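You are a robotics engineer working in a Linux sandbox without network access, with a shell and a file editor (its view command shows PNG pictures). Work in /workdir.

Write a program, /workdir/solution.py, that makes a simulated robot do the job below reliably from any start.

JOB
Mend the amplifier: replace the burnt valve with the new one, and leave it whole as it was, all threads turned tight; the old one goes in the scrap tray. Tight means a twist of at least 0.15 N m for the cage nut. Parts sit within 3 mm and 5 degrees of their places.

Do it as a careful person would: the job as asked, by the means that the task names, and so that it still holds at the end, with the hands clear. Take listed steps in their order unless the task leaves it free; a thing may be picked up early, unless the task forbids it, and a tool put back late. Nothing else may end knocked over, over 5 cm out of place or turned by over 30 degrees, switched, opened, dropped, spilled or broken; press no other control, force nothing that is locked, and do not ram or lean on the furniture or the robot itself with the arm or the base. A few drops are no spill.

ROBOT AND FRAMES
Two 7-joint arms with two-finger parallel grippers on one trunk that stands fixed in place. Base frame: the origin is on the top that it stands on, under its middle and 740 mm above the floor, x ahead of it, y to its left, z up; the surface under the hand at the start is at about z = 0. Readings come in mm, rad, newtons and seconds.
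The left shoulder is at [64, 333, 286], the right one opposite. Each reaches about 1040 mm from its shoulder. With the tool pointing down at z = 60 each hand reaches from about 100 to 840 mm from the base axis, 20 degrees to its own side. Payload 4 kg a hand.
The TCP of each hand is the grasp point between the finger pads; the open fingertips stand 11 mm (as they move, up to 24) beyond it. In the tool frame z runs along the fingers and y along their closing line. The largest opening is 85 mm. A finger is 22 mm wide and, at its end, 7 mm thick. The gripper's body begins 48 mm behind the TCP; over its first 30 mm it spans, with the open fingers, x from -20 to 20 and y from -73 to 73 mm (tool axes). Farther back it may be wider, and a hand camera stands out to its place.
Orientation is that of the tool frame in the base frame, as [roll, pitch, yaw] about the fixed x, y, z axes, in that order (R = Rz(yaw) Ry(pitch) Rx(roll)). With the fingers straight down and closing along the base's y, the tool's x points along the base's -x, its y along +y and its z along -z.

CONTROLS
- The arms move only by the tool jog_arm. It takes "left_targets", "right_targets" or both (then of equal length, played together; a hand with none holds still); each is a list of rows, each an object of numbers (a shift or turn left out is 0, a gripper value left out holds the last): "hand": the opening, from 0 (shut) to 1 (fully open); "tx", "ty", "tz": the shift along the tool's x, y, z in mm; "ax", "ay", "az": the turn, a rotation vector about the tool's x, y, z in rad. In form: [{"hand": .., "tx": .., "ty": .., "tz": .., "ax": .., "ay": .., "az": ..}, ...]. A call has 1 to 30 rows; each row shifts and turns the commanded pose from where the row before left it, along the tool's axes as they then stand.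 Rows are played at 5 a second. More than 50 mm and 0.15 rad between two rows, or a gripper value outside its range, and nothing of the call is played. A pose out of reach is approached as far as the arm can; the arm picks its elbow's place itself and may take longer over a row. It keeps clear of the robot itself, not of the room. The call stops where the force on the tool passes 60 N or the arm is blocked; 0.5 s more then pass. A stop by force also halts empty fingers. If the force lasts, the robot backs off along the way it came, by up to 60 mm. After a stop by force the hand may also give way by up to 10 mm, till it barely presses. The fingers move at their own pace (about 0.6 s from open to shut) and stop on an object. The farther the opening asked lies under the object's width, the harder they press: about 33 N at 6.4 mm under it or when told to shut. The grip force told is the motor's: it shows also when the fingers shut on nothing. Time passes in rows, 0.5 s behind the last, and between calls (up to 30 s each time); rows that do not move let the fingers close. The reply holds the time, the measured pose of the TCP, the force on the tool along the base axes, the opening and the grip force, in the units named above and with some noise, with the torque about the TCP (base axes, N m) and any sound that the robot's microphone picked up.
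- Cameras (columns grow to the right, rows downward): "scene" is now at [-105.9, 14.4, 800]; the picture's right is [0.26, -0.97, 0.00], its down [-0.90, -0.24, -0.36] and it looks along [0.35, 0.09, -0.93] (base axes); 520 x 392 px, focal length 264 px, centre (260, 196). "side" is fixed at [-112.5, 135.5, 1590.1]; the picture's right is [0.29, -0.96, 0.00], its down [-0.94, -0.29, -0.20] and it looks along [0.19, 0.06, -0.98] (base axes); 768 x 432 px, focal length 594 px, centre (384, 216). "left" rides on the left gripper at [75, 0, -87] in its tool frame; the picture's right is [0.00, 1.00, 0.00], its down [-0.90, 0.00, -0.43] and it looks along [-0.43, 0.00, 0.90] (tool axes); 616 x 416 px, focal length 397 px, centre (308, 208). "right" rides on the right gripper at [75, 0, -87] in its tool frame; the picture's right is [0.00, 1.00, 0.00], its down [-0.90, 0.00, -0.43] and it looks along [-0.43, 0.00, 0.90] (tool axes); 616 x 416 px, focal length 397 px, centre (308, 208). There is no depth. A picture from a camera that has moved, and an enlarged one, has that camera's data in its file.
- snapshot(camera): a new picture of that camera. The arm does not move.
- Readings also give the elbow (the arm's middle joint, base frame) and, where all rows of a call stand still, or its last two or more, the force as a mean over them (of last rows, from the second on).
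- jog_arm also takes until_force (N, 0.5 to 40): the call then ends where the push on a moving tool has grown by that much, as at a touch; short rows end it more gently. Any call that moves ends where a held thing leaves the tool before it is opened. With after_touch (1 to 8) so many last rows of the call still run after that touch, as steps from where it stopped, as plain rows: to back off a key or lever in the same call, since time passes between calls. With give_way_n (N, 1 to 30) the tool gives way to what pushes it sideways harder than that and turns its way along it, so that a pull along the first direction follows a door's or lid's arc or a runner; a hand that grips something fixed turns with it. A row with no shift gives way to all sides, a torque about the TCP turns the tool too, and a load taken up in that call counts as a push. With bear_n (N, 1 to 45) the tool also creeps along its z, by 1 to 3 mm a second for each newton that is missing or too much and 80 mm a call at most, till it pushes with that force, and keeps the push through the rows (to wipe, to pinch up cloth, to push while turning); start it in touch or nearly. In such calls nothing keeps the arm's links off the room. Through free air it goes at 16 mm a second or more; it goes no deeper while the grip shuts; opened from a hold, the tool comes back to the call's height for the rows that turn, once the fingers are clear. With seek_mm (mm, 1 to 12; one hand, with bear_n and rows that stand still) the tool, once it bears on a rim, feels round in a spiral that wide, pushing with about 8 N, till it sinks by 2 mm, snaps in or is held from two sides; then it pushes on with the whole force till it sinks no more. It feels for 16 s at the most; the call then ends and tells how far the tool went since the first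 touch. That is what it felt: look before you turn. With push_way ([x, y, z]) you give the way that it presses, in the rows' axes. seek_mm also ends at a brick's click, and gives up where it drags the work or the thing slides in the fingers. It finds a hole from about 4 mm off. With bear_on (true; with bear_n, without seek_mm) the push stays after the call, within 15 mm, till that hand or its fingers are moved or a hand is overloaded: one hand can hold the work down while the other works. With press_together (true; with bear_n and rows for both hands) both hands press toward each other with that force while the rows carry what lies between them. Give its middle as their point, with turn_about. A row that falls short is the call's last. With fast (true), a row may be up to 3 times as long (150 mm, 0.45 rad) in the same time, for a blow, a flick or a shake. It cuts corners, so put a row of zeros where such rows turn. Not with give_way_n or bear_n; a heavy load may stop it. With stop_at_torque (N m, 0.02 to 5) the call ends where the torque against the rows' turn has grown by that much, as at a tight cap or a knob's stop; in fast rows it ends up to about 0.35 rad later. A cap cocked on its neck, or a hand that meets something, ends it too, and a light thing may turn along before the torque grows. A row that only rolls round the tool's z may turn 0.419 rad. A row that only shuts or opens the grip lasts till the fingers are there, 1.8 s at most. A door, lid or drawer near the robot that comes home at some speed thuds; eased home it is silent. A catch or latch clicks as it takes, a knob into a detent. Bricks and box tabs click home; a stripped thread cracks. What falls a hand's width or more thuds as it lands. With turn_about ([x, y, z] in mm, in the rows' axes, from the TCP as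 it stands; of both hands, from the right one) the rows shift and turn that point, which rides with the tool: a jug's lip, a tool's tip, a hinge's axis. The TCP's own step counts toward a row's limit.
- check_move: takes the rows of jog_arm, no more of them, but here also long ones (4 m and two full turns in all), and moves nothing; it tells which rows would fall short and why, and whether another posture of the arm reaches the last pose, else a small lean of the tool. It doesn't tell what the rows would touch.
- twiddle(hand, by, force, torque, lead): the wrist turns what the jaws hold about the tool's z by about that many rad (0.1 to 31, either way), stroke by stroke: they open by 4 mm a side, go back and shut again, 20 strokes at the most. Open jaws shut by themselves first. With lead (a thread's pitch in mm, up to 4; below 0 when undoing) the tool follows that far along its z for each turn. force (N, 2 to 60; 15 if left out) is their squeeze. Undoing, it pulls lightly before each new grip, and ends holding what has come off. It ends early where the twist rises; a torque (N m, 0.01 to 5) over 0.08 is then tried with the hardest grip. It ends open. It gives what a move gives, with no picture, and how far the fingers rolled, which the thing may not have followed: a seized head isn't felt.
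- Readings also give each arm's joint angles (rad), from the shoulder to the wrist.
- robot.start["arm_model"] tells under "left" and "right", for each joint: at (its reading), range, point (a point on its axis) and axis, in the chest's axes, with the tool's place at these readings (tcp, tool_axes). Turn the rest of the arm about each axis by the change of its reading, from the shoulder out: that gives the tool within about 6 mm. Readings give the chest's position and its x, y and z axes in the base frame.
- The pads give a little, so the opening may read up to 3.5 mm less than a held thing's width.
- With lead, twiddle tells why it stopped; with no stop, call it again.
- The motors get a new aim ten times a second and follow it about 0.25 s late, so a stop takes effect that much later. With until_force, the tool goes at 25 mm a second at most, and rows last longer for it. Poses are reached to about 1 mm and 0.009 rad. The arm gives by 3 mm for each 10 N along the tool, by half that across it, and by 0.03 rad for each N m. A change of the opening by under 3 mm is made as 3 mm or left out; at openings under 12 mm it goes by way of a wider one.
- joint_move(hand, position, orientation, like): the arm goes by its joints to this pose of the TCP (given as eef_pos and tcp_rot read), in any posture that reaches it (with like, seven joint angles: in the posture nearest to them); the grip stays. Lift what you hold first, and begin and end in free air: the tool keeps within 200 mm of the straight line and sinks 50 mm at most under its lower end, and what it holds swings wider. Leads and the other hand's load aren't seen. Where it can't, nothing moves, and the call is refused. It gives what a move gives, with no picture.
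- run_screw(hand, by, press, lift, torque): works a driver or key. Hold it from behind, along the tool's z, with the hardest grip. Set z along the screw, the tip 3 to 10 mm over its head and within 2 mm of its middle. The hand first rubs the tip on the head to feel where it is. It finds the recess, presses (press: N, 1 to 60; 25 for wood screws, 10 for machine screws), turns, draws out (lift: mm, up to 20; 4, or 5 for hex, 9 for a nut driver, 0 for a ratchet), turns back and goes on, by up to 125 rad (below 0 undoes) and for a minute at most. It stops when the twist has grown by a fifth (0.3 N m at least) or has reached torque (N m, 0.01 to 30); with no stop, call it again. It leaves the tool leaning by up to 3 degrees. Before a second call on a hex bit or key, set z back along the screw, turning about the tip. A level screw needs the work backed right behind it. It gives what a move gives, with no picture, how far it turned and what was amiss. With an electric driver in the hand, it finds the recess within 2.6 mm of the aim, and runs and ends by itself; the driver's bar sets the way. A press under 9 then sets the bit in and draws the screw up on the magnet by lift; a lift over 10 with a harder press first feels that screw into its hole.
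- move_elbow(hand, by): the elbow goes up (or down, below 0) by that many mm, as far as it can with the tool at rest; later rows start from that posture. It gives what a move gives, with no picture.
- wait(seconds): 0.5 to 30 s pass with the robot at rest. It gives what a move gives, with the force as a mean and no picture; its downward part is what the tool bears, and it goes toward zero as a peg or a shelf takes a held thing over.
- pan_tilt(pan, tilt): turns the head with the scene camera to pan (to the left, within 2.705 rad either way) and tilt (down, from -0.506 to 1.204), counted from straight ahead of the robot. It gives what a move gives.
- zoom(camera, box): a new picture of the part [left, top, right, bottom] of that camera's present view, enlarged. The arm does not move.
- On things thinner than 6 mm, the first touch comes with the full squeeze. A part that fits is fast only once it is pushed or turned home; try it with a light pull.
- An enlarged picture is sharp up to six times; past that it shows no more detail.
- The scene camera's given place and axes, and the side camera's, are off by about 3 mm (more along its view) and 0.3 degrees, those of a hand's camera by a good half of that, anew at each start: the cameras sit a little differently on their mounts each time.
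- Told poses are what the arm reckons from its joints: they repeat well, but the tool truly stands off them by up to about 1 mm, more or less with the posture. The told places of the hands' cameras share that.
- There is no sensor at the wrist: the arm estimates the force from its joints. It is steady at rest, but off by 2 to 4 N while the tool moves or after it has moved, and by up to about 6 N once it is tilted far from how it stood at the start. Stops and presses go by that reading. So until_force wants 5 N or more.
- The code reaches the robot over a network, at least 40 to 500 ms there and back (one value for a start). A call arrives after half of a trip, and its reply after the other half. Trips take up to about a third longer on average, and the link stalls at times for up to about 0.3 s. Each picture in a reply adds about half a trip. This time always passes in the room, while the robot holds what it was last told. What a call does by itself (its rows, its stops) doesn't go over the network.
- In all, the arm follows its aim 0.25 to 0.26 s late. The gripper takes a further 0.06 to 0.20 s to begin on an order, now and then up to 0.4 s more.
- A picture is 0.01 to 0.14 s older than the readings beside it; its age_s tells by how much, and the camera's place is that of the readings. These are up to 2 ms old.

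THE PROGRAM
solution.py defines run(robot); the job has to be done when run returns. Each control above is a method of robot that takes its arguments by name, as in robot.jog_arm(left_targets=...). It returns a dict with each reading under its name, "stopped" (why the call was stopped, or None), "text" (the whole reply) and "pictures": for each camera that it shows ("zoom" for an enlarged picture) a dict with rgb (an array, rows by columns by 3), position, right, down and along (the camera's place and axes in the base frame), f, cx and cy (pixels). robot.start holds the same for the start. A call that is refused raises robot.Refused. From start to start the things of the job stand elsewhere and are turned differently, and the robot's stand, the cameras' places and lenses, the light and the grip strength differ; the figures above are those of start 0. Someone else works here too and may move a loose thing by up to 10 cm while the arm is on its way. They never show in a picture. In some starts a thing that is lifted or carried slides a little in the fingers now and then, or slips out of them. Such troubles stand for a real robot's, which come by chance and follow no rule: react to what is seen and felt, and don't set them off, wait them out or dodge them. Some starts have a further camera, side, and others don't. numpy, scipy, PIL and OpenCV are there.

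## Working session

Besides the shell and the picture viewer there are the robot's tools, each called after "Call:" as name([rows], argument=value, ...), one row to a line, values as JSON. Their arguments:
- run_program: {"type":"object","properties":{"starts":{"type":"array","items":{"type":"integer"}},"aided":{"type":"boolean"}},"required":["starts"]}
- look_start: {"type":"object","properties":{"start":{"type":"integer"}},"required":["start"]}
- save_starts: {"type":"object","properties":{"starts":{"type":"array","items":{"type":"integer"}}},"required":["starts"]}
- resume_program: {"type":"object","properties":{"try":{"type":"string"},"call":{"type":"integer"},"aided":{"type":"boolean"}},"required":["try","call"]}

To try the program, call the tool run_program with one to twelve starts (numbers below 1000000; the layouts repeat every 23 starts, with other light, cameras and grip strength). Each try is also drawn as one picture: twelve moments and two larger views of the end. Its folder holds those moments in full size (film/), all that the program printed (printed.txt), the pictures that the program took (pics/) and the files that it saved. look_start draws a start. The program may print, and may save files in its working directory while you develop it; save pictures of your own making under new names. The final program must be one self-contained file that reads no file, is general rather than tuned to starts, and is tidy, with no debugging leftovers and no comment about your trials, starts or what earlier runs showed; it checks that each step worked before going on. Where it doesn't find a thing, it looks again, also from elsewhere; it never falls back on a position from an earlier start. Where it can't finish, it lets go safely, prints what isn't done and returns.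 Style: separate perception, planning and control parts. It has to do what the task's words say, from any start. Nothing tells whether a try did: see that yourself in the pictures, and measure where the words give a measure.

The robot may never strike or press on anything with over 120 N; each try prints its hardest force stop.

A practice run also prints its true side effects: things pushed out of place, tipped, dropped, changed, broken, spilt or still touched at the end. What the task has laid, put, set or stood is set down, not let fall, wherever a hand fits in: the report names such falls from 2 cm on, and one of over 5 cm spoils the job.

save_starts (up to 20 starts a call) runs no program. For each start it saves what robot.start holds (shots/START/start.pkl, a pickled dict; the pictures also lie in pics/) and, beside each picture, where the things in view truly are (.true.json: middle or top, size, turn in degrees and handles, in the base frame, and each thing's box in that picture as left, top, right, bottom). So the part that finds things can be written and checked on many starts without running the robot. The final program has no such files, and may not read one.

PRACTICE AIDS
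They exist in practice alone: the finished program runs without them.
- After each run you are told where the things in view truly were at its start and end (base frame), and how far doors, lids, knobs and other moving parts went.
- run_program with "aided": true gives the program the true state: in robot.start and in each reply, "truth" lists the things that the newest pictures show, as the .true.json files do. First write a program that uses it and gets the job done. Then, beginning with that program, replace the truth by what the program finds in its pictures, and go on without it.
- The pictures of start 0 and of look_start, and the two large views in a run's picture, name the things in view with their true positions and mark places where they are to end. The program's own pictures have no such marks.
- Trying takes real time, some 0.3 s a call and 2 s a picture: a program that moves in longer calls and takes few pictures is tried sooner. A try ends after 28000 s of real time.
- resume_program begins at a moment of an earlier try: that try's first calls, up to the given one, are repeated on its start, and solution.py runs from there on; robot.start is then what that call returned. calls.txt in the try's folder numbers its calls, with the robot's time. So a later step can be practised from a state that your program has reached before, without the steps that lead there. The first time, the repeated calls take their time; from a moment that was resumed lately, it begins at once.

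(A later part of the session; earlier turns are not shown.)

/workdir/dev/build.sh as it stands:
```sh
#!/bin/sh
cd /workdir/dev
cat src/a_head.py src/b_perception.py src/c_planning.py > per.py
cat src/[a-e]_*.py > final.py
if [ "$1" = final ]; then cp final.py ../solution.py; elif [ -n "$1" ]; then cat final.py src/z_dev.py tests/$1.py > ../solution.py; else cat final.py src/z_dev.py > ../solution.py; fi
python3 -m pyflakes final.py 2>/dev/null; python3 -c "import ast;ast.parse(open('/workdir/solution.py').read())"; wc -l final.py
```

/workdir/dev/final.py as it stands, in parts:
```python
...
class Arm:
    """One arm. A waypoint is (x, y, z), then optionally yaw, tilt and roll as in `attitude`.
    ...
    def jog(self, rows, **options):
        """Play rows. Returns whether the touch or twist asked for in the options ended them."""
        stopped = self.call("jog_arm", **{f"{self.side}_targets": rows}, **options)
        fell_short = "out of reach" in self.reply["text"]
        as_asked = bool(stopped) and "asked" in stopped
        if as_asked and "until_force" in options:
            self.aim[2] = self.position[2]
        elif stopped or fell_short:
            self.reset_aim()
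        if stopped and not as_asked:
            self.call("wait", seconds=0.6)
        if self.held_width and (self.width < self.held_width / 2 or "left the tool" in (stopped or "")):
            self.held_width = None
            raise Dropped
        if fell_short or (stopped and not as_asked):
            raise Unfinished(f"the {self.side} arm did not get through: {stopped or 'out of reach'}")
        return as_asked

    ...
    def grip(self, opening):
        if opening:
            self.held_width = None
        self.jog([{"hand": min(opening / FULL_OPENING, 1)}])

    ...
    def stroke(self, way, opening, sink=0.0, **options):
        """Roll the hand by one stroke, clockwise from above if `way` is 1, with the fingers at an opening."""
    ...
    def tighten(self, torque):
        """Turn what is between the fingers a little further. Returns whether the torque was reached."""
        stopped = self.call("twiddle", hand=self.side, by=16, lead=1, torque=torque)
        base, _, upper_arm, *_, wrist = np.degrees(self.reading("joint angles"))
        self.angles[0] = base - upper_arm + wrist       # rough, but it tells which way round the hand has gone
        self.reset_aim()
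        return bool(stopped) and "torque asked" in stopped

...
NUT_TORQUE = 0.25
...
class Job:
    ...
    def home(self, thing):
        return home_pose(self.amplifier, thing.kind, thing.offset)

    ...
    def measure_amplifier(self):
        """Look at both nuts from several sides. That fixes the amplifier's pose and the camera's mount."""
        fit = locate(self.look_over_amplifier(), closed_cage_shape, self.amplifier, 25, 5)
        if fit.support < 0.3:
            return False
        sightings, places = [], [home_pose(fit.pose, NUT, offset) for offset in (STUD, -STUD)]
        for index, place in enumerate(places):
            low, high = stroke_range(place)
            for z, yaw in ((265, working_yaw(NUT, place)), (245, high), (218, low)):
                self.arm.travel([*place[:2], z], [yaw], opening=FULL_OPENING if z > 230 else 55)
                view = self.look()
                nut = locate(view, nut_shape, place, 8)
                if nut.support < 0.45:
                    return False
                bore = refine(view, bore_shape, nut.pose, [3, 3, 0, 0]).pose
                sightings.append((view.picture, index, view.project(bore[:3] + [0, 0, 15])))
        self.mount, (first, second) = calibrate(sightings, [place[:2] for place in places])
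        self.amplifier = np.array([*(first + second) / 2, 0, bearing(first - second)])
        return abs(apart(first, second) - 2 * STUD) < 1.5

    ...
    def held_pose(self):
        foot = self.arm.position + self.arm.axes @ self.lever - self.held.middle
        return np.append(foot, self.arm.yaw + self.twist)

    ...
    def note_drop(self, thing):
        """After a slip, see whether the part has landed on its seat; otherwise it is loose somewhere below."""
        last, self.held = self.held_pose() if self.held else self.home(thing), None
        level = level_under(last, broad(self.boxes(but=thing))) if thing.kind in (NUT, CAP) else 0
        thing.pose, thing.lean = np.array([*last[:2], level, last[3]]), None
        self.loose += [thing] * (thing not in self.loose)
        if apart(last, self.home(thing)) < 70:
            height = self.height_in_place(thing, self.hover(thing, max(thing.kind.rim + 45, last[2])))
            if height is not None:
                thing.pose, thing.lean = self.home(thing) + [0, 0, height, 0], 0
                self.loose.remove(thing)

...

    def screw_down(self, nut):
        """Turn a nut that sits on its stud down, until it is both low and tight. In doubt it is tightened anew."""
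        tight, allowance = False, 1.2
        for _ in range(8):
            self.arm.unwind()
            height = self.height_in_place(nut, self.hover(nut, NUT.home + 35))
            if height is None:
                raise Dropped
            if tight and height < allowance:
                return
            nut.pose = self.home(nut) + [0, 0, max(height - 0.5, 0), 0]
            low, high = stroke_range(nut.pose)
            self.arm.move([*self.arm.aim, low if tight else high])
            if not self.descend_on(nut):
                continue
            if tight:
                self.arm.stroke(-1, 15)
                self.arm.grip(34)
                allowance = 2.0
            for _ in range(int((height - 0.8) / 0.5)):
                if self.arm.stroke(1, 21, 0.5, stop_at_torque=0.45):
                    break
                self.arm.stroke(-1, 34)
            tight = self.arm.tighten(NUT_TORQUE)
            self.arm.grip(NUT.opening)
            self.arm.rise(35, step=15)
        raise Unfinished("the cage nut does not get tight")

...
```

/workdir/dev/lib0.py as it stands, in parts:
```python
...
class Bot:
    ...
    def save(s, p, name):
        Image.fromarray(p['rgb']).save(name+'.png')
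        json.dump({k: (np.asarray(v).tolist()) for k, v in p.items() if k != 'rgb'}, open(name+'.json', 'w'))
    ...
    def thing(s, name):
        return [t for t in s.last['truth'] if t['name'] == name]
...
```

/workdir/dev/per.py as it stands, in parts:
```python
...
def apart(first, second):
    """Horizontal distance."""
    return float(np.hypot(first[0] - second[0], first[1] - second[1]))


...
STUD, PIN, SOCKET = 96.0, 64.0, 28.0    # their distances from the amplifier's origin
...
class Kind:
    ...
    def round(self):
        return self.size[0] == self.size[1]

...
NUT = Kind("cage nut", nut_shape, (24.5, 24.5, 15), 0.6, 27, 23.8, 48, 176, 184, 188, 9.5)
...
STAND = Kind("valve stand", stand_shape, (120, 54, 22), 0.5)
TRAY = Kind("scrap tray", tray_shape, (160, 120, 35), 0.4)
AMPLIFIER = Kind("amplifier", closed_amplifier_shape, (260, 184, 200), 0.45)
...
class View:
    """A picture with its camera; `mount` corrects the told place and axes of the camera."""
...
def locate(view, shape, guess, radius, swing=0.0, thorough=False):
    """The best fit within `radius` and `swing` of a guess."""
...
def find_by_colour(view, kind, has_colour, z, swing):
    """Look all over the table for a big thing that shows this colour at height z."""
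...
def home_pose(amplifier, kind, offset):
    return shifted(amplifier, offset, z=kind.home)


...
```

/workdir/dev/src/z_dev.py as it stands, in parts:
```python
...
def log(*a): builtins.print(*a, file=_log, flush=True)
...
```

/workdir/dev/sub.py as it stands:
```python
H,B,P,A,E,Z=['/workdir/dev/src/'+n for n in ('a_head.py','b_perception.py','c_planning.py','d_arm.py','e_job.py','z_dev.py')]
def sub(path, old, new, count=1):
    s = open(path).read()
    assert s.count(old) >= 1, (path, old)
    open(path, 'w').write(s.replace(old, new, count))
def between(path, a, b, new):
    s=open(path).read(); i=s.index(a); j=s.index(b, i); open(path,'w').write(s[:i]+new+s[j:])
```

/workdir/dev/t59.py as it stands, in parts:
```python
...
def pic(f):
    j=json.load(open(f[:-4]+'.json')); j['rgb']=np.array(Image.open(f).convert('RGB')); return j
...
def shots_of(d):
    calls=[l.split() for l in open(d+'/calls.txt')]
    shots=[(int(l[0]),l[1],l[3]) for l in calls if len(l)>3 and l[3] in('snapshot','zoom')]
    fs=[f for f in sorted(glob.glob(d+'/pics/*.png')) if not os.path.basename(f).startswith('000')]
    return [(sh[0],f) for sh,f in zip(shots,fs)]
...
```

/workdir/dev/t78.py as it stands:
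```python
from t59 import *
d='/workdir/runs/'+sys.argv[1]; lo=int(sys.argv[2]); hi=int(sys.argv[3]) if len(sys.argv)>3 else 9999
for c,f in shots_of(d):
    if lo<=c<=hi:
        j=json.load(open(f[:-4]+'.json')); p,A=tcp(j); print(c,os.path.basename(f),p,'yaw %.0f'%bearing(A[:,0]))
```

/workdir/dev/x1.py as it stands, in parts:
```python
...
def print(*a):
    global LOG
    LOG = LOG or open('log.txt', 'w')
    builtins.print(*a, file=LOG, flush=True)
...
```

```bash
cd /workdir; awk '/CALL set_down \(<cage \[/{f=1} f' runs/068_start7/log.txt | grep -v "^FIT\|snapshot\|choose_spot" | cut -c1-170 | sed 's/ q=\[[^]]*\]//' | head -40
```

```text
CALL set_down (<cage [138.   74.8  55.   88. ] lean=0>)
  #145 [460.4] jog_arm 22 p=[518.9  27.5 180. ] F=[-4.7 -1.3  1.6] Mz=0.6 w=14.8 g=34.9  
HELD cage d=[-0.   0.   2.4 -0.1] -> [518.9  27.5  32.6  90.5] s=0.22 truth-fit=[-43.9  18.5 -27.6] tilt 46
  #147 [463.1] jog_arm 30['until_force'] p=[519.8  26.5 175.1] F=[-2.1 -2.8  0.7] Mz=0.47 w=14.8 g=34.9 stopped in row 4 (right han
  #148 [464.9] jog_arm 30['until_force'] p=[519.7  26.4 173.7] F=[-3.5 -3.9 -0.6] Mz=0.21 w=14.8 g=34.9 stopped in row 3 (right han
HELD cage d=[ 0.4 -0.   1.6  0. ] -> [520.2  26.4  25.5  90.6] s=0.20 truth-fit=[-48.2  19.6 -24.5] tilt 50
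  #150 [467.9] jog_arm 5 p=[519.1  27.7 204.3] F=[-0.7 -3.  -2. ] Mz=0.08 w=14.8 g=34.5  
  #151 [470.7] jog_arm 7 p=[430.1  24.6 180.8] F=[-0.8 -3.  -0.9] Mz=0.21 w=14.8 g=35.2  
HELD cage d=[-0.4  0.   0.7 -0. ] -> [429.7  24.6  31.7  90. ] s=0.06 truth-fit=[-46.7  19.4 -23.7] tilt 50
  #153 [473.9] jog_arm 30['until_force'] p=[430.6  25.3 171.4] F=[ 0.2 -2.3 -1. ] Mz=0.07 w=14.8 g=34.8 stopped in row 6 (right han
  #154 [475.6] jog_arm 30['until_force'] p=[430.3  25.1 170.9] F=[-0.2 -1.9 -2.3] Mz=0.08 w=14.8 g=34.4 stopped in row 3 (right han
HELD cage d=[ 0.5 -0.   0.4 -0.1] -> [430.8  25.1  21.5  90. ] s=0.12 truth-fit=[-48.8  18.9 -21.5] tilt 51
  #156 [478.5] jog_arm 5 p=[430.4  24.7 201.7] F=[ 0.5 -3.3 -1.7] Mz=0.04 w=14.8 g=34.5  
  #157 [483.9] jog_arm 20 p=[ 328.1 -424.9  178.6] F=[ 0.2 -3.1 -3.6] Mz=0.2 w=14.8 g=34.7  
HELD cage d=[ 0.7  0.  -4.6 -0. ] -> [ 328.8 -425.    24.2   90.1] s=0.26 truth-fit=[-47.8  18.  -16.2] tilt 51
  #159 [486.8] jog_arm 30['until_force'] p=[ 328.8 -425.   170. ] F=[-0.6 -2.8 -1.4] Mz=0.04 w=14.8 g=34.8 stopped in row 5 (right 
  #160 [488.4] jog_arm 30['until_force'] p=[ 329.2 -424.8  169.8] F=[-0.6 -1.6 -0.4] Mz=0.11 w=14.8 g=34.1 stopped in row 3 (right 
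HELD cage d=[ 0.8  0.  -1.7 -0. ] -> [ 330.  -424.9   18.3   90.1] s=0.25 truth-fit=[-49.   17.9 -18.3] tilt 51
  #162 [491.3] jog_arm 5 p=[ 328.5 -424.7  200.1] F=[ 0.2 -2.2 -1.5] Mz=0.06 w=14.8 g=34.8  
  #163 [496.5] jog_arm 19 p=[495.3 -15.3 181.1] F=[-2.  -2.6 -3.7] Mz=0.16 w=14.8 g=34.4  
HELD cage d=[ 0.2 -0.   4.1 -0.2] -> [495.5 -15.3  35.4  89.9] s=0.33 truth-fit=[-47.5  18.3 -25.4] tilt 50
  #165 [499.7] jog_arm 30['until_force'] p=[495.1 -15.4 170.4] F=[-0.8 -1.9 -1.8] Mz=0.07 w=14.8 g=34.5 stopped in row 6 (right han
  #166 [501.4] jog_arm 30['until_force'] p=[495.1 -15.1 169.7] F=[-1.2 -3.1 -0.3] Mz=-0.07 w=14.8 g=35.2 stopped in row 3 (right ha
HELD cage d=[ 1.   0.  -3.3  0. ] -> [496.1 -15.1  16.6  90.1] s=0.16 truth-fit=[-49.1  18.1 -16.6] tilt 51
  #168 [504.3] jog_arm 5 p=[494.9 -15.6 200.1] F=[-1.6 -2.2 -3.5] Mz=0.07 w=14.8 g=34.9  
RAISE set_down Unfinished the cage could not be set down
RAISE park Unfinished the cage could not be set down
RAISE take_off Unfinished the cage could not be set down
CALL withdraw ()
CALL set_down (<cage [138.   74.8  55.   88. ] lean=0>)
  #169 [506.9] jog_arm 5 p=[495.4 -15.4 180.5] F=[-1.3 -2.1 -3.1] Mz=0.19 w=14.8 g=34.9  
HELD cage d=[ 0.4  0.   3.7 -0.2] -> [495.8 -15.4  34.4  89.9] s=0.36 truth-fit=[-48.8  18.4 -24.4] tilt 51
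  #171 [510.1] jog_arm 30['until_force'] p=[495.1 -15.2 169.8] F=[-1.  -1.6 -0.8] Mz=0.14 w=14.8 g=34.5 stopped in row 6 (right han
  #172 [511.9] jog_arm 30['until_force'] p=[496.  -15.3 168.6] F=[ 0.8 -2.3 -3.7] Mz=-0.01 w=14.8 g=34.3 stopped in row 3 (right ha
HELD cage d=[ 0.5  0.  -2.6 -0. ] -> [496.4 -15.3  16.2  89.9] s=0.17 truth-fit=[-49.4  18.3 -16.2] tilt 51
  #174 [515.0] jog_arm 5 p=[495.  -15.5 199.2] F=[-0.7 -2.5 -2.7] Mz=-0.03 w=14.8 g=34.4  
  #175 [520.0] jog_arm 19 p=[ 330.  -425.   179.6] F=[ 0.3 -2.  -1.1] Mz=-0.01 w=9.2 g=32.6  
HELD cage d=[0.4 0.  1.4 0.2] -> [ 330.4 -425.    31.2   90.1] s=0.20 truth-fit=[ -4.4   7.  -24.2] tilt 5
  #177 [523.6] jog_arm 30['until_force'] p=[ 327.8 -424.8  162.2] F=[-1.2 -2.2 -1.1] Mz=0.05 w=8.8 g=34.6 stopped in row 8 (right h
  #178 [525.2] jog_arm 30['until_force'] p=[ 328.5 -425.1  161.8] F=[-0.7 -2.5 -2.8] Mz=0.02 w=8.8 g=34.5 stopped in row 3 (right h
```

```bash
cd /workdir/dev; ./build.sh final; cmp final.py ../solution.py && awk 'length>120' final.py | wc -l; rm -rf old/src_069; cp -r src old/src_069; cp final.py old/solution_069.py
```

```text
1906 final.py
0
```

Call:
run_program(starts=[283,284,285,286,287,288,289,290,291,292,293,294])

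```text
start 283: the program ran to its end; ended at 948 s after 468 calls; force stops 0; side effects: none; picture: runs/069_start283/film.png
truly, at the start (base frame, mm): amplifier chassis middle [181.0, 73.0, 94.0], turned -92.0 degrees; valve cage middle [138.0, 75.0, 128.0], turned -92.0 degrees; new valve middle [208.0, -220.0, 55.0], turned 165.0 degrees; cage nut middle [141.0, 171.0, 184.0], turned -92.0 degrees; cage nut middle [135.0, -21.0, 184.0], turned -92.0 degrees; scrap tray top [30.0, -180.0, 2.0], turned -93.0 degrees; amplifier leaflet middle [414.0, 362.0, 133.0], turned -93.0 degrees; valve stand middle [200.0, -249.0, 11.0], turned -105.0 degrees
truly, at the end (base frame, mm): amplifier chassis middle [181.0, 73.0, 94.0], turned -92.0 degrees; valve cage middle [138.0, 76.0, 128.0], turned -92.0 degrees; new valve middle [137.0, 47.0, 102.0], turned 143.0 degrees; cage nut middle [141.0, 171.0, 183.0], turned 94.0 degrees; cage nut middle [135.0, -21.0, 184.0], turned 5.0 degrees; burnt valve middle [32.0, -177.0, 19.0], turned -81.0 degrees; scrap tray top [29.0, -180.0, 2.0], turned -93.0 degrees; valve stand middle [200.0, -249.0, 11.0], turned -105.0 degrees; scrap tray middle [29.0, -180.0, 18.0], turned -93.0 degrees; amplifier leaflet middle [414.0, 362.0, 133.0], turned -93.0 degrees
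The amplifier is mended.

start 284: the program ran to its end; ended at 1057 s after 492 calls; force stops 0; side effects: none; picture: runs/069_start284/film.png
truly, at the start (base frame, mm): amplifier chassis middle [182.0, 115.0, 94.0], turned -98.0 degrees; valve cage middle [139.0, 121.0, 128.0], turned -98.0 degrees; new valve middle [249.0, -175.0, 55.0], turned -175.0 degrees; cage nut middle [152.0, 217.0, 184.0], turned -98.0 degrees; cage nut middle [126.0, 26.0, 184.0], turned -98.0 degrees; scrap tray top [75.0, -175.0, 2.0], turned -98.0 degrees; valve stand middle [251.0, -205.0, 11.0], turned -85.0 degrees
truly, at the end (base frame, mm): amplifier chassis middle [182.0, 116.0, 94.0], turned -98.0 degrees; valve cage middle [139.0, 122.0, 127.0], turned -98.0 degrees; new valve middle [135.0, 94.0, 102.0], turned -178.0 degrees; cage nut middle [152.0, 217.0, 183.0], turned 68.0 degrees; cage nut middle [126.0, 26.0, 183.0], turned -11.0 degrees; burnt valve middle [82.0, -163.0, 19.0], turned -124.0 degrees; scrap tray top [75.0, -175.0, 2.0], turned -98.0 degrees; valve stand middle [252.0, -205.0, 11.0], turned -85.0 degrees; scrap tray middle [75.0, -175.0, 18.0], turned -98.0 degrees; amplifier leaflet middle [454.0, 482.0, 133.0], turned -84.0 degrees
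The amplifier is mended.

start 285: the program ran to its end; ended at 1185 s after 492 calls; force stops 0; side effects: none; picture: runs/069_start285/film.png
truly, at the start (base frame, mm): amplifier chassis middle [200.0, 134.0, 94.0], turned -91.0 degrees; valve cage middle [157.0, 135.0, 128.0], turned -91.0 degrees; new valve middle [338.0, -61.0, 55.0], turned 180.0 degrees; cage nut middle [159.0, 231.0, 184.0], turned -91.0 degrees; cage nut middle [155.0, 39.0, 184.0], turned -91.0 degrees; scrap tray top [53.0, -153.0, 2.0], turned -82.0 degrees; valve stand middle [338.0, -91.0, 11.0], turned -90.0 degrees; amplifier leaflet middle [444.0, 459.0, 133.0], turned -81.0 degrees
truly, at the end (base frame, mm): amplifier chassis middle [200.0, 134.0, 94.0], turned -91.0 degrees; valve cage middle [158.0, 134.0, 127.0], turned -91.0 degrees; new valve middle [157.0, 107.0, 102.0], turned 179.0 degrees; cage nut middle [159.0, 231.0, 183.0], turned 76.0 degrees; cage nut middle [155.0, 39.0, 183.0], turned -9.0 degrees; burnt valve middle [60.0, -155.0, 19.0], turned -113.0 degrees; scrap tray top [53.0, -153.0, 2.0], turned -82.0 degrees; valve stand middle [338.0, -91.0, 11.0], turned -90.0 degrees; scrap tray middle [53.0, -153.0, 18.0], turned -82.0 degrees; amplifier leaflet middle [444.0, 459.0, 133.0], turned -81.0 degrees
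The amplifier is mended.

start 286: the program ran to its end; ended at 1182 s after 488 calls; force stops 0; side effects: none; picture: runs/069_start286/film.png
truly, at the start (base frame, mm): amplifier chassis middle [219.0, 125.0, 94.0], turned -98.0 degrees; valve cage middle [176.0, 131.0, 128.0], turned -98.0 degrees; new valve middle [280.0, -125.0, 55.0], turned 171.0 degrees; cage nut middle [189.0, 226.0, 184.0], turned -98.0 degrees; cage nut middle [164.0, 36.0, 184.0], turned -98.0 degrees; scrap tray top [135.0, -132.0, 2.0], turned -104.0 degrees; amplifier leaflet middle [499.0, 396.0, 133.0], turned -92.0 degrees; valve stand middle [276.0, -155.0, 11.0], turned -99.0 degrees
truly, at the end (base frame, mm): amplifier chassis middle [219.0, 125.0, 94.0], turned -98.0 degrees; valve cage middle [176.0, 131.0, 128.0], turned -97.0 degrees; new valve middle [173.0, 103.0, 102.0], turned 163.0 degrees; cage nut middle [189.0, 226.0, 183.0], turned 69.0 degrees; cage nut middle [164.0, 36.0, 183.0], turned -8.0 degrees; burnt valve middle [134.0, -142.0, 19.0], turned -144.0 degrees; scrap tray top [135.0, -132.0, 2.0], turned -104.0 degrees; valve stand middle [276.0, -155.0, 11.0], turned -99.0 degrees; scrap tray middle [135.0, -132.0, 18.0], turned -104.0 degrees
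The amplifier is mended.

start 287: the program ran to its end; ended at 1201 s after 524 calls; force stops 0; side effects: none; picture: runs/069_start287/film.png
truly, at the start (base frame, mm): amplifier chassis middle [189.0, 136.0, 94.0], turned -92.0 degrees; valve cage middle [146.0, 137.0, 128.0], turned -92.0 degrees; new valve middle [266.0, -85.0, 55.0], turned 161.0 degrees; cage nut middle [149.0, 233.0, 184.0], turned -92.0 degrees; cage nut middle [143.0, 42.0, 184.0], turned -92.0 degrees; scrap tray top [66.0, -156.0, 2.0], turned -108.0 degrees; valve stand middle [256.0, -113.0, 11.0], turned -109.0 degrees
truly, at the end (base frame, mm): amplifier chassis middle [189.0, 136.0, 94.0], turned -92.0 degrees; valve cage middle [147.0, 139.0, 127.0], turned -92.0 degrees; new valve middle [146.0, 110.0, 102.0], turned 163.0 degrees; cage nut middle [149.0, 234.0, 183.0], turned 71.0 degrees; cage nut middle [143.0, 42.0, 183.0], turned 2.0 degrees; burnt valve middle [66.0, -153.0, 19.0], turned -113.0 degrees; scrap tray top [66.0, -156.0, 2.0], turned -108.0 degrees; valve stand middle [256.0, -113.0, 11.0], turned -109.0 degrees; amplifier leaflet middle [408.0, 533.0, 133.0], turned -76.0 degrees; scrap tray middle [66.0, -156.0, 18.0], turned -108.0 degrees
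The amplifier is mended.

start 288: the program ran to its end; ended at 998 s after 512 calls; force stops 0; side effects: none; picture: runs/069_start288/film.png
truly, at the start (base frame, mm): amplifier chassis middle [198.0, 72.0, 94.0], turned -85.0 degrees; valve cage middle [155.0, 68.0, 128.0], turned -85.0 degrees; new valve middle [189.0, -135.0, 55.0], turned -175.0 degrees; cage nut middle [147.0, 164.0, 184.0], turned -85.0 degrees; cage nut middle [163.0, -27.0, 184.0], turned -85.0 degrees; scrap tray top [49.0, -179.0, 2.0], turned -101.0 degrees; valve stand middle [192.0, -165.0, 11.0], turned -85.0 degrees; amplifier leaflet middle [455.0, 373.0, 133.0], turned -102.0 degrees
truly, at the end (base frame, mm): amplifier chassis middle [198.0, 72.0, 94.0], turned -85.0 degrees; valve cage middle [155.0, 68.0, 127.0], turned -85.0 degrees; new valve middle [157.0, 40.0, 102.0], turned -170.0 degrees; clamp cap middle [160.0, 5.0, 155.0], turned -157.0 degrees; cage nut middle [147.0, 164.0, 183.0], turned 97.0 degrees; cage nut middle [163.0, -27.0, 183.0], turned 2.0 degrees; burnt valve middle [47.0, -191.0, 19.0], turned -99.0 degrees; scrap tray top [49.0, -179.0, 2.0], turned -101.0 degrees; valve stand middle [192.0, -165.0, 11.0], turned -85.0 degrees; scrap tray middle [49.0, -179.0, 18.0], turned -101.0 degrees
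The amplifier is mended.

start 289: the program ran to its end; ended at 1016 s after 445 calls; force stops 0; side effects: none; picture: runs/069_start289/film.png
truly, at the start (base frame, mm): amplifier chassis middle [210.0, 88.0, 94.0], turned -94.0 degrees; valve cage middle [168.0, 91.0, 128.0], turned -94.0 degrees; new valve middle [212.0, -121.0, 55.0], turned -150.0 degrees; cage nut middle [174.0, 187.0, 184.0], turned -94.0 degrees; cage nut middle [161.0, -5.0, 184.0], turned -94.0 degrees; scrap tray top [57.0, -162.0, 2.0], turned -75.0 degrees; valve stand middle [227.0, -147.0, 11.0], turned -60.0 degrees
truly, at the end (base frame, mm): amplifier chassis middle [210.0, 88.0, 94.0], turned -94.0 degrees; valve cage middle [168.0, 92.0, 128.0], turned -94.0 degrees; new valve middle [166.0, 63.0, 102.0], turned -154.0 degrees; cage nut middle [173.0, 187.0, 184.0], turned -149.0 degrees; cage nut middle [470.0, -244.0, 8.0], turned 19.0 degrees; burnt valve middle [60.0, -160.0, 19.0], turned -116.0 degrees; scrap tray top [57.0, -162.0, 2.0], turned -75.0 degrees; valve stand middle [227.0, -147.0, 11.0], turned -60.0 degrees; scrap tray middle [57.0, -162.0, 18.0], turned -75.0 degrees
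Stopped: the right arm did not get through: stopped in row 2 (right hand): the held thing left the tool; the commanded pose is now the measured one. Not done: put back a cage nut; put back a cage nut.

start 290: the program ran to its end; ended at 1031 s after 479 calls; force stops 0; side effects: none; picture: runs/069_start290/film.png
truly, at the start (base frame, mm): amplifier chassis middle [197.0, 143.0, 94.0], turned -91.0 degrees; valve cage middle [154.0, 143.0, 128.0], turned -91.0 degrees; new valve middle [344.0, -45.0, 55.0], turned 167.0 degrees; cage nut middle [156.0, 239.0, 184.0], turned -91.0 degrees; cage nut middle [153.0, 47.0, 184.0], turned -91.0 degrees; scrap tray top [183.0, -127.0, 2.0], turned -96.0 degrees; amplifier leaflet middle [417.0, 397.0, 133.0], turned -89.0 degrees; valve stand middle [337.0, -74.0, 11.0], turned -103.0 degrees; scrap tray middle [183.0, -127.0, 18.0], turned -96.0 degrees
truly, at the end (base frame, mm): amplifier chassis middle [197.0, 143.0, 94.0], turned -91.0 degrees; valve cage middle [154.0, 144.0, 127.0], turned -91.0 degrees; new valve middle [154.0, 115.0, 102.0], turned 166.0 degrees; cage nut middle [156.0, 239.0, 183.0], turned 74.0 degrees; cage nut middle [153.0, 47.0, 183.0], turned 3.0 degrees; burnt valve middle [188.0, -127.0, 19.0], turned -115.0 degrees; scrap tray top [183.0, -127.0, 2.0], turned -96.0 degrees; valve stand middle [338.0, -74.0, 11.0], turned -103.0 degrees; scrap tray middle [183.0, -127.0, 18.0], turned -96.0 degrees; amplifier leaflet middle [417.0, 397.0, 133.0], turned -89.0 degrees
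The amplifier is mended.

start 291: the program ran to its end; ended at 1004 s after 477 calls; force stops 0; side effects: none; picture: runs/069_start291/film.png
truly, at the start (base frame, mm): amplifier chassis middle [204.0, 78.0, 94.0], turned -90.0 degrees; valve cage middle [161.0, 78.0, 128.0], turned -90.0 degrees; new valve middle [265.0, -171.0, 55.0], turned -162.0 degrees; cage nut middle [160.0, 174.0, 184.0], turned -90.0 degrees; cage nut middle [162.0, -18.0, 184.0], turned -90.0 degrees; scrap tray top [53.0, -171.0, 2.0], turned -89.0 degrees; valve stand middle [274.0, -200.0, 11.0], turned -72.0 degrees
truly, at the end (base frame, mm): amplifier chassis middle [204.0, 78.0, 94.0], turned -90.0 degrees; valve cage middle [161.0, 78.0, 127.0], turned -89.0 degrees; new valve middle [161.0, 50.0, 102.0], turned -162.0 degrees; cage nut middle [160.0, 174.0, 184.0], turned 104.0 degrees; cage nut middle [162.0, -18.0, 183.0], turned -4.0 degrees; burnt valve middle [55.0, -167.0, 19.0], turned -116.0 degrees; scrap tray top [53.0, -171.0, 2.0], turned -89.0 degrees; valve stand middle [274.0, -200.0, 11.0], turned -72.0 degrees; scrap tray middle [53.0, -171.0, 18.0], turned -89.0 degrees; amplifier leaflet middle [463.0, 466.0, 133.0], turned -90.0 degrees
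The amplifier is mended.

start 292: the program ran to its end; ended at 1074 s after 488 calls; force stops 0; side effects: none; picture: runs/069_start292/film.png
truly, at the start (base frame, mm): amplifier chassis middle [170.0, 85.0, 94.0], turned -83.0 degrees; valve cage middle [127.0, 79.0, 128.0], turned -83.0 degrees; new valve middle [336.0, -5.0, 55.0], turned 169.0 degrees; cage nut middle [115.0, 175.0, 184.0], turned -83.0 degrees; cage nut middle [140.0, -16.0, 184.0], turned -83.0 degrees; scrap tray top [39.0, -174.0, 2.0], turned -68.0 degrees; valve stand middle [331.0, -35.0, 11.0], turned -101.0 degrees
truly, at the end (base frame, mm): amplifier chassis middle [170.0, 85.0, 94.0], turned -83.0 degrees; valve cage middle [127.0, 80.0, 128.0], turned -83.0 degrees; new valve middle [131.0, 52.0, 102.0], turned -168.0 degrees; cage nut middle [115.0, 175.0, 184.0], turned 90.0 degrees; cage nut middle [140.0, -16.0, 183.0], turned 6.0 degrees; burnt valve middle [43.0, -171.0, 19.0], turned -110.0 degrees; scrap tray top [39.0, -174.0, 2.0], turned -68.0 degrees; valve stand middle [331.0, -35.0, 11.0], turned -101.0 degrees; amplifier leaflet middle [401.0, 508.0, 133.0], turned -83.0 degrees; scrap tray middle [39.0, -174.0, 18.0], turned -68.0 degrees
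The amplifier is mended.

start 293: the program ran to its end; ended at 1085 s after 467 calls; force stops 0; side effects: none; picture: runs/069_start293/film.png
truly, at the start (base frame, mm): amplifier chassis middle [209.0, 110.0, 94.0], turned -96.0 degrees; valve cage middle [167.0, 114.0, 128.0], turned -96.0 degrees; new valve middle [263.0, -95.0, 55.0], turned 159.0 degrees; cage nut middle [176.0, 210.0, 184.0], turned -96.0 degrees; cage nut middle [157.0, 19.0, 184.0], turned -96.0 degrees; scrap tray top [87.0, -180.0, 2.0], turned -93.0 degrees; valve stand middle [252.0, -123.0, 11.0], turned -111.0 degrees
truly, at the end (base frame, mm): amplifier chassis middle [209.0, 110.0, 94.0], turned -96.0 degrees; valve cage middle [166.0, 115.0, 128.0], turned -96.0 degrees; new valve middle [164.0, 86.0, 102.0], turned 153.0 degrees; cage nut middle [176.0, 210.0, 184.0], turned 73.0 degrees; cage nut middle [157.0, 19.0, 183.0], turned 0.0 degrees; burnt valve middle [93.0, -178.0, 19.0], turned -114.0 degrees; scrap tray top [87.0, -180.0, 2.0], turned -93.0 degrees; valve stand middle [252.0, -123.0, 11.0], turned -111.0 degrees; scrap tray middle [87.0, -180.0, 18.0], turned -93.0 degrees; amplifier leaflet middle [483.0, 493.0, 133.0], turned -90.0 degrees
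The amplifier is mended.

start 294: the program ran to its end; ended at 83 s after 39 calls; force stops 0; side effects: none; picture: runs/069_start294/film.png
truly, at the start (base frame, mm): amplifier chassis middle [195.0, 115.0, 94.0], turned -92.0 degrees; valve cage middle [152.0, 117.0, 128.0], turned -92.0 degrees; new valve middle [260.0, -88.0, 55.0], turned -164.0 degrees; cage nut middle [155.0, 213.0, 184.0], turned -92.0 degrees; cage nut middle [148.0, 21.0, 184.0], turned -92.0 degrees; scrap tray top [75.0, -159.0, 2.0], turned -78.0 degrees
truly, at the end (base frame, mm): amplifier chassis middle [195.0, 115.0, 94.0], turned -92.0 degrees; valve cage middle [152.0, 117.0, 128.0], turned -92.0 degrees; new valve middle [260.0, -88.0, 55.0], turned -164.0 degrees; cage nut middle [155.0, 213.0, 184.0], turned -92.0 degrees; cage nut middle [148.0, 21.0, 184.0], turned -92.0 degrees; scrap tray top [75.0, -159.0, 2.0], turned -78.0 degrees; valve stand middle [269.0, -117.0, 11.0], turned -74.0 degrees; scrap tray middle [75.0, -159.0, 18.0], turned -78.0 degrees; amplifier leaflet middle [451.0, 576.0, 133.0], turned -91.0 degrees
Stopped: the amplifier, the valve stand or the tray was not found. Not done: find the amplifier, the new valve and the tray; take off a cage nut; take off a cage nut; take off a cage; take off a clamp cap; take off a clamp cap; take off a clamp; put the burnt valve in the scrap tray; pick up what has fallen into the amplifier; plug in the new valve; put back a clamp; put back a clamp cap; put back a clamp cap; put back a cage; put back a cage nut; put back a cage nut.
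```

```bash
cd /workdir/dev; tail -32 ../runs/069_start289/calls.txt | cut -c1-200; python3 t78.py 069_start289 395 | cut -c1-70; echo; cut -c1-110 ../runs/069_start294/calls.txt | awk '{printf "%s:%s ", $1, $4}'; echo; python3 t78.py 069_start294 0 | cut -c1-70
```

```text
414 899.4 s jog_arm
415 903.0 s jog_arm
416 906.9 s jog_arm
417 910.7 s jog_arm
418 914.6 s jog_arm
419 918.2 s jog_arm
420 921.9 s jog_arm
421 926.2 s jog_arm
422 930.6 s jog_arm
423 934.5 s jog_arm
424 938.1 s jog_arm
425 941.9 s jog_arm
426 945.5 s jog_arm
427 949.5 s jog_arm
428 953.0 s jog_arm
429 956.6 s jog_arm
430 960.4 s jog_arm
431 964.1 s jog_arm
432 967.9 s jog_arm
433 971.5 s jog_arm
434 975.0 s jog_arm
435 978.8 s jog_arm
436 982.4 s jog_arm
437 986.2 s jog_arm
438 989.8 s jog_arm
439 993.4 s jog_arm
440 996.9 s jog_arm
441 1000.7 s jog_arm
442 1005.2 s jog_arm
443 1007.3 s jog_arm
444 1008.8 s wait
445 1015.4 s jog_arm
400 451_right.png [173.  186.7 204. ] yaw 85
404 455_right.png [173.2 186.6 239.2] yaw 85
406 457_right.png [172.9 187.2 260.9] yaw 85
408 460_right.png [172.2 186.7 243.2] yaw 85

1:jog_arm 2:jog_arm 3:joint_move 4:jog_arm 5:pan_tilt 6:snapshot 7:jog_arm 8:snapshot 9:jog_arm 10:snapshot 11:jog_arm 12:snapshot 13:jog_arm 14:snapshot 15:jog_arm 16:jog_arm 17:pan_tilt 18:snapshot 19:jog_arm 20:snapshot 21:jog_arm 22:snapshot 23:jog_arm 24:snapshot 25:jog_arm 26:snapshot 27:jog_arm 28:jog_arm 29:pan_tilt 30:snapshot 31:jog_arm 32:snapshot 33:jog_arm 34:snapshot 35:jog_arm 36:snapshot 37:jog_arm 38:snapshot 39:jog_arm 
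6 007_scene.png [-92.6  -6.8 685.7] yaw -6
8 009_right.png [153.6 151.4 291.3] yaw 88
10 012_right.png [156.7 205.8 266.5] yaw 84
12 014_right.png [156.4 206.2 246. ] yaw 84
14 017_right.png [156.4 205.9 219. ] yaw -99
18 022_scene.png [-93.   10.2 685.7] yaw 9
20 025_right.png [152.4 152.2 291.1] yaw 88
22 027_right.png [155.4 205.6 266.6] yaw 84
24 029_right.png [156.1 205.  246.2] yaw 84
26 032_right.png [156.4 205.3 219. ] yaw -99
30 037_scene.png [-96.3 -23.4 685.7] yaw -20
32 039_right.png [153.1 149.5 291.3] yaw 88
34 042_right.png [156.  206.2 266.4] yaw 84
36 044_right.png [155.7 205.8 246.2] yaw 84
38 047_right.png [155.8 206.1 219.5] yaw -99
```

```bash
cd /workdir/dev; cat > t84.py <<'EOF'
from t59 import *
import cv2
d='/workdir/runs/069_start294'
S=shots_of(d); tiles=[]
for c,f in S[:9]:
    im=cv2.resize(pic(f)['rgb'],(520,392)); cv2.putText(im,str(c),(4,16),0,0.6,(255,0,0),2); tiles.append(im)
while len(tiles)%3: tiles.append(tiles[0]*0)
Image.fromarray(np.vstack([np.hstack(tiles[i:i+3]) for i in range(0,len(tiles),3)])).save('f294.png')
for c,f in S:
    if 'scene' in f:
        v=View(pic(f)); print(c,find_by_colour(v,AMPLIFIER,is_dark,130,180),find_by_colour(v,TRAY,is_orange,20,90),find_by_colour(v,STAND,is_wood,22,90))
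EOF
python3 t84.py
```

```text
6 [152.3 116.5  -0.   88. ] [  78.  -155.8    0.   102.1] [ 268.4 -115.9   -0.   106. ]
18 [151.7 117.4  -0.   88.1] [  77.9 -155.1    0.   101.8] [ 268.2 -114.3    0.   105.9]
30 [152.4 115.   -0.   88.2] [  78.3 -156.2    0.   102.3] [ 268.7 -116.7   -0.   105.6]
```

View /workdir/dev/f294.png

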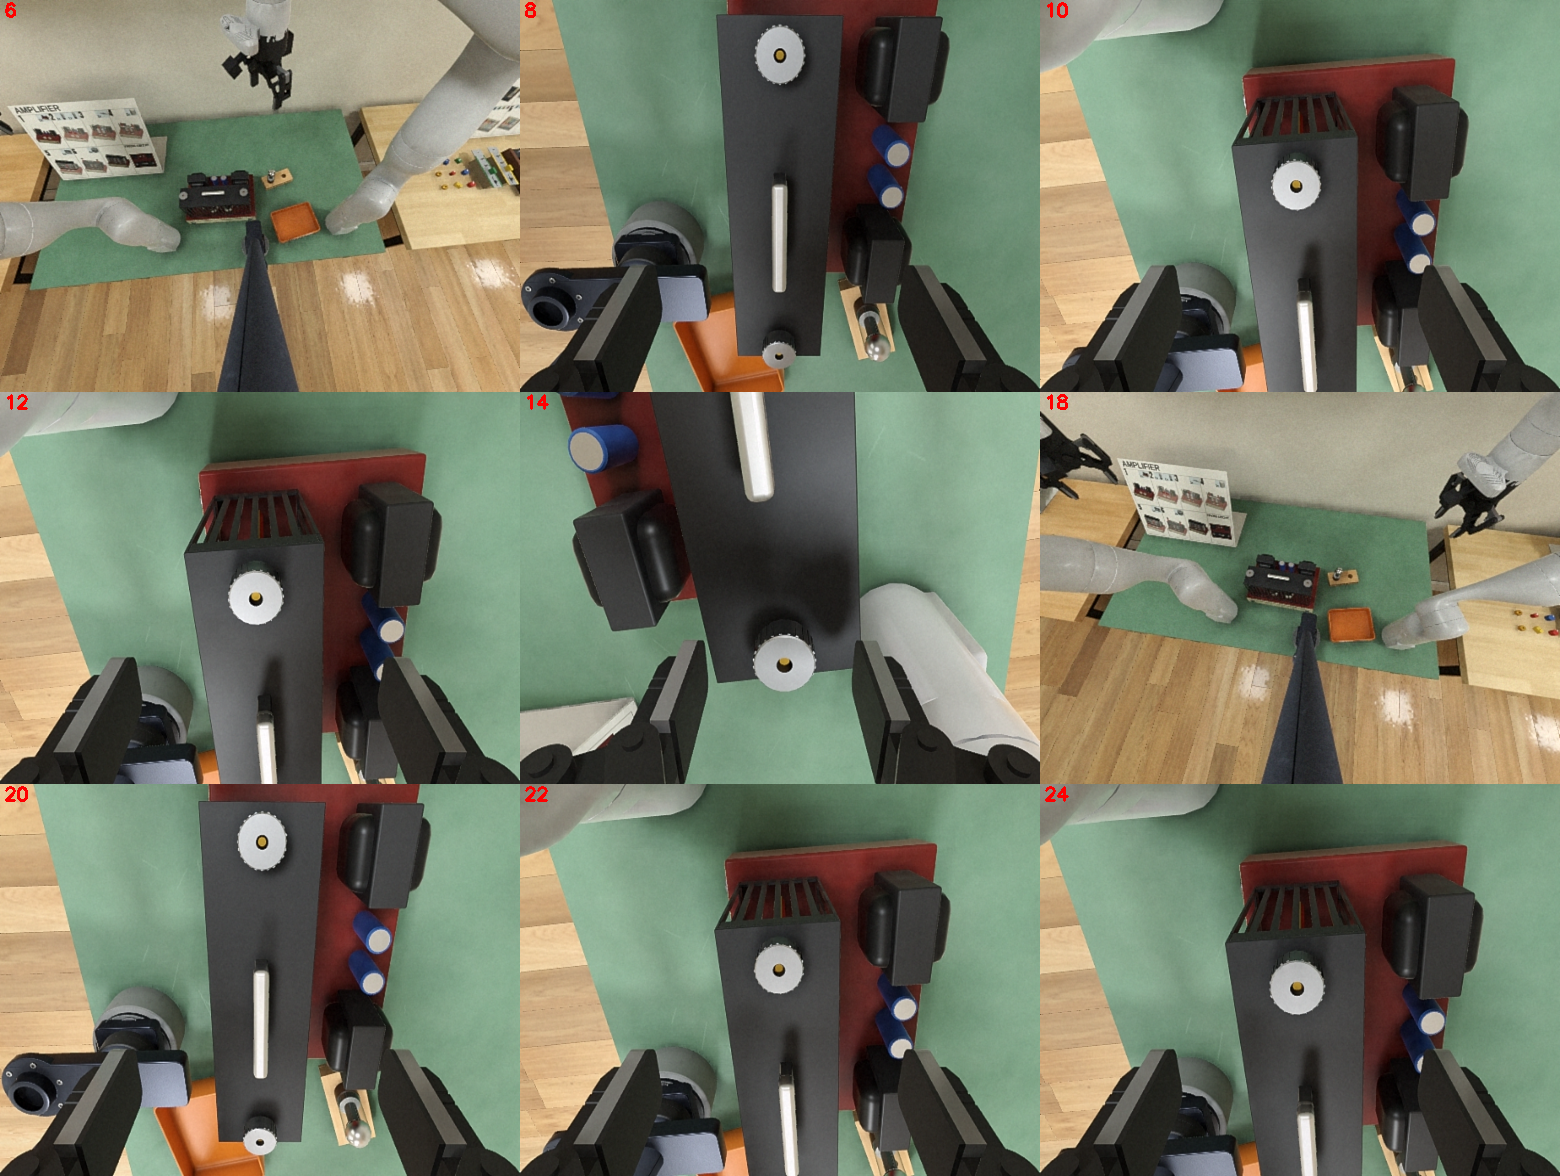

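```bash
cd /workdir/dev; cat > t85.py <<'EOF'
from t59 import *
from multiprocessing import Pool
def job(d):
    try:
        S=shots_of(d); amp=find_by_colour(View(pic(S[0][1])),AMPLIFIER,is_dark,130,180)
        fit=locate(View(pic(S[1][1])),closed_cage_shape,amp,25,5)
        places=[home_pose(fit.pose,NUT,o) for o in (STUD,-STUD)]; out=[]
        for k in range(3 if '294' in d else 6):
            v=View(pic(S[2+k][1])); a=locate(v,nut_shape,places[k//3],8); b=locate(v,nut_shape,places[k//3],20)
            out.append((apart(b.pose,places[k//3]),a.support,b.support,apart(a.pose,b.pose)))
        return d[-12:],fit.support,np.array(out)
    except Exception as e: return None
if __name__=='__main__':
    ds=sorted(glob.glob('/workdir/runs/0[56][0-9]_start2[0-9][0-9]'))
    with Pool(6) as p: R=[r for r in p.map(job,ds) if r]
    print(len(R)); np.set_printoptions(precision=2)
    for r in R:
        if '294' in r[0]: print(r)
    print('cage support',np.sort([r[1] for r in R])[:6])
    print('largest offsets',np.sort([r[2][:,0].max() for r in R])[-12:])
    print('lowest support r8',np.sort([r[2][:,1].min() for r in R])[:8]); print('lowest support r20',np.sort([r[2][:,2].min() for r in R])[:8])
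    print('disagree',[(r[0],r[2][:,3].max().round(1)) for r in R if r[2][:,3].max()>0.5])
EOF
python3 t85.py; cat ../runs/069_start289/printed.txt | cut -c1-200
```

```text
84
('069_start294', np.float64(0.5227272727272727), array([[ 2.58,  0.68,  0.68,  0.  ],
       [ 2.63,  0.72,  0.72,  0.  ],
       [12.45,  0.25,  0.74, 10.9 ]]))
cage support [0.48 0.48 0.51 0.52 0.52 0.55]
largest offsets [ 5.44  5.7   5.83  6.03  6.47  6.73  6.76  6.97  7.03  7.39  7.89 12.45]
lowest support r8 [0.25 0.51 0.57 0.58 0.62 0.65 0.65 0.65]
lowest support r20 [0.51 0.57 0.58 0.62 0.65 0.65 0.65 0.67]
disagree [('069_start294', np.float64(10.9))]
Stopped: the right arm did not get through: stopped in row 2 (right hand): the held thing left the tool; the commanded pose is now the measured one. Not done: put back a cage nut; put back a cage nut.
```

```bash
cd /workdir/dev; python3 - <<'EOF'
from sub import *
sub(E,'''nut = locate(view, nut_shape, place, 8)''','''nut = locate(view, nut_shape, place, 20)''')
sub(A,'''        if self.held_width and (self.width < self.held_width / 2 or "left the tool" in (stopped or "")):
''','''        if "left the tool" in (stopped or "") or (self.held_width and self.width < self.held_width / 2):
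''')
sub(E,'''        last, self.held = self.held_pose() if self.held else self.home(thing), None
        level =''','''        last, self.held = self.held_pose() if self.held else self.home(thing), None
        self.arm.grip(max(thing.kind.opening, self.arm.width + 10))
        level =''')
sub(E,'''            if tight:
                self.arm.stroke(-1, 15)
                self.arm.grip(34)
                allowance = 2.0
            for _ in range(int((height - 0.8) / 0.5)):
                if self.arm.stroke(1, 21, 0.5, stop_at_torque=0.45):
                    break
                self.arm.stroke(-1, 34)
            tight = self.arm.tighten(NUT_TORQUE)
            self.arm.grip(NUT.opening)
''','''            allowance = 2.0 if tight else allowance
            tight = self.turn_down(height, loosen_first=tight)
            self.arm.grip(NUT.opening)
''')
sub(E,'''    def screw_down(self, nut):
''','''    def turn_down(self, height, loosen_first):
        """Turn the nut between the open fingers down from this height. Returns whether it got tight."""
        try:
            if loosen_first:
                self.arm.stroke(-1, 15)
                self.arm.grip(34)
            for _ in range(int((height - 0.8) / 0.5)):
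                if self.arm.stroke(1, 21, 0.5, stop_at_torque=0.45):
                    break
                self.arm.stroke(-1, 34)
        except Dropped:
            return False
        return self.arm.tighten(NUT_TORQUE)

    def screw_down(self, nut):
''')
EOF
cat > tests/lost.py <<'EOF'


# test: now and then a turning stroke is cut short with the message that the held thing has left the tool
_call = Arm.call
def _test_call(arm, control, **k):
    rng = _state.setdefault('rng', np.random.default_rng(int(arm.robot.start['pictures']['scene']['f'] * 100)))
    rows = k.get('right_targets', [])
    if control == 'jog_arm' and len(rows) == 9 and set(rows[0]) == {'hand'} and rng.random() < 0.04:
        n = int(rng.integers(2, 9)); log('TEST cut', n, rows[0], rows[1])
        _call(arm, control, **{**k, 'right_targets': rows[:n]})
        arm.reply = {**arm.reply, 'stopped': f'stopped in row {n} (right hand): the held thing left the tool; the commanded pose is now the measured one'}
        return arm.reply['stopped']
    return _call(arm, control, **k)
Arm.call = _test_call
EOF
./build.sh lost; awk 'length>120' final.py; grep -n "def screw_down" -A24 final.py
```

```text
1914 final.py
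1855:    def screw_down(self, nut):
1856-        """Turn a nut that sits on its stud down, until it is both low and tight. In doubt it is tightened anew."""
1857-        tight, allowance = False, 1.2
1858-        for _ in range(8):
1859-            self.arm.unwind()
1860-            height = self.height_in_place(nut, self.hover(nut, NUT.home + 35))
1861-            if height is None:
1862-                raise Dropped
1863-            if tight and height < allowance:
1864-                return
1865-            nut.pose = self.home(nut) + [0, 0, max(height - 0.5, 0), 0]
1866-            low, high = stroke_range(nut.pose)
1867-            self.arm.move([*self.arm.aim, low if tight else high])
1868-            if not self.descend_on(nut):
1869-                continue
1870-            allowance = 2.0 if tight else allowance
1871-            tight = self.turn_down(height, loosen_first=tight)
1872-            self.arm.grip(NUT.opening)
1873-            self.arm.rise(35, step=15)
1874-        raise Unfinished("the cage nut does not get tight")
1875-
1876-    def put_in(self, part):
1877-        self.deliver(part, self.insert)
1878-
1879-    def put_back(self, part):
```

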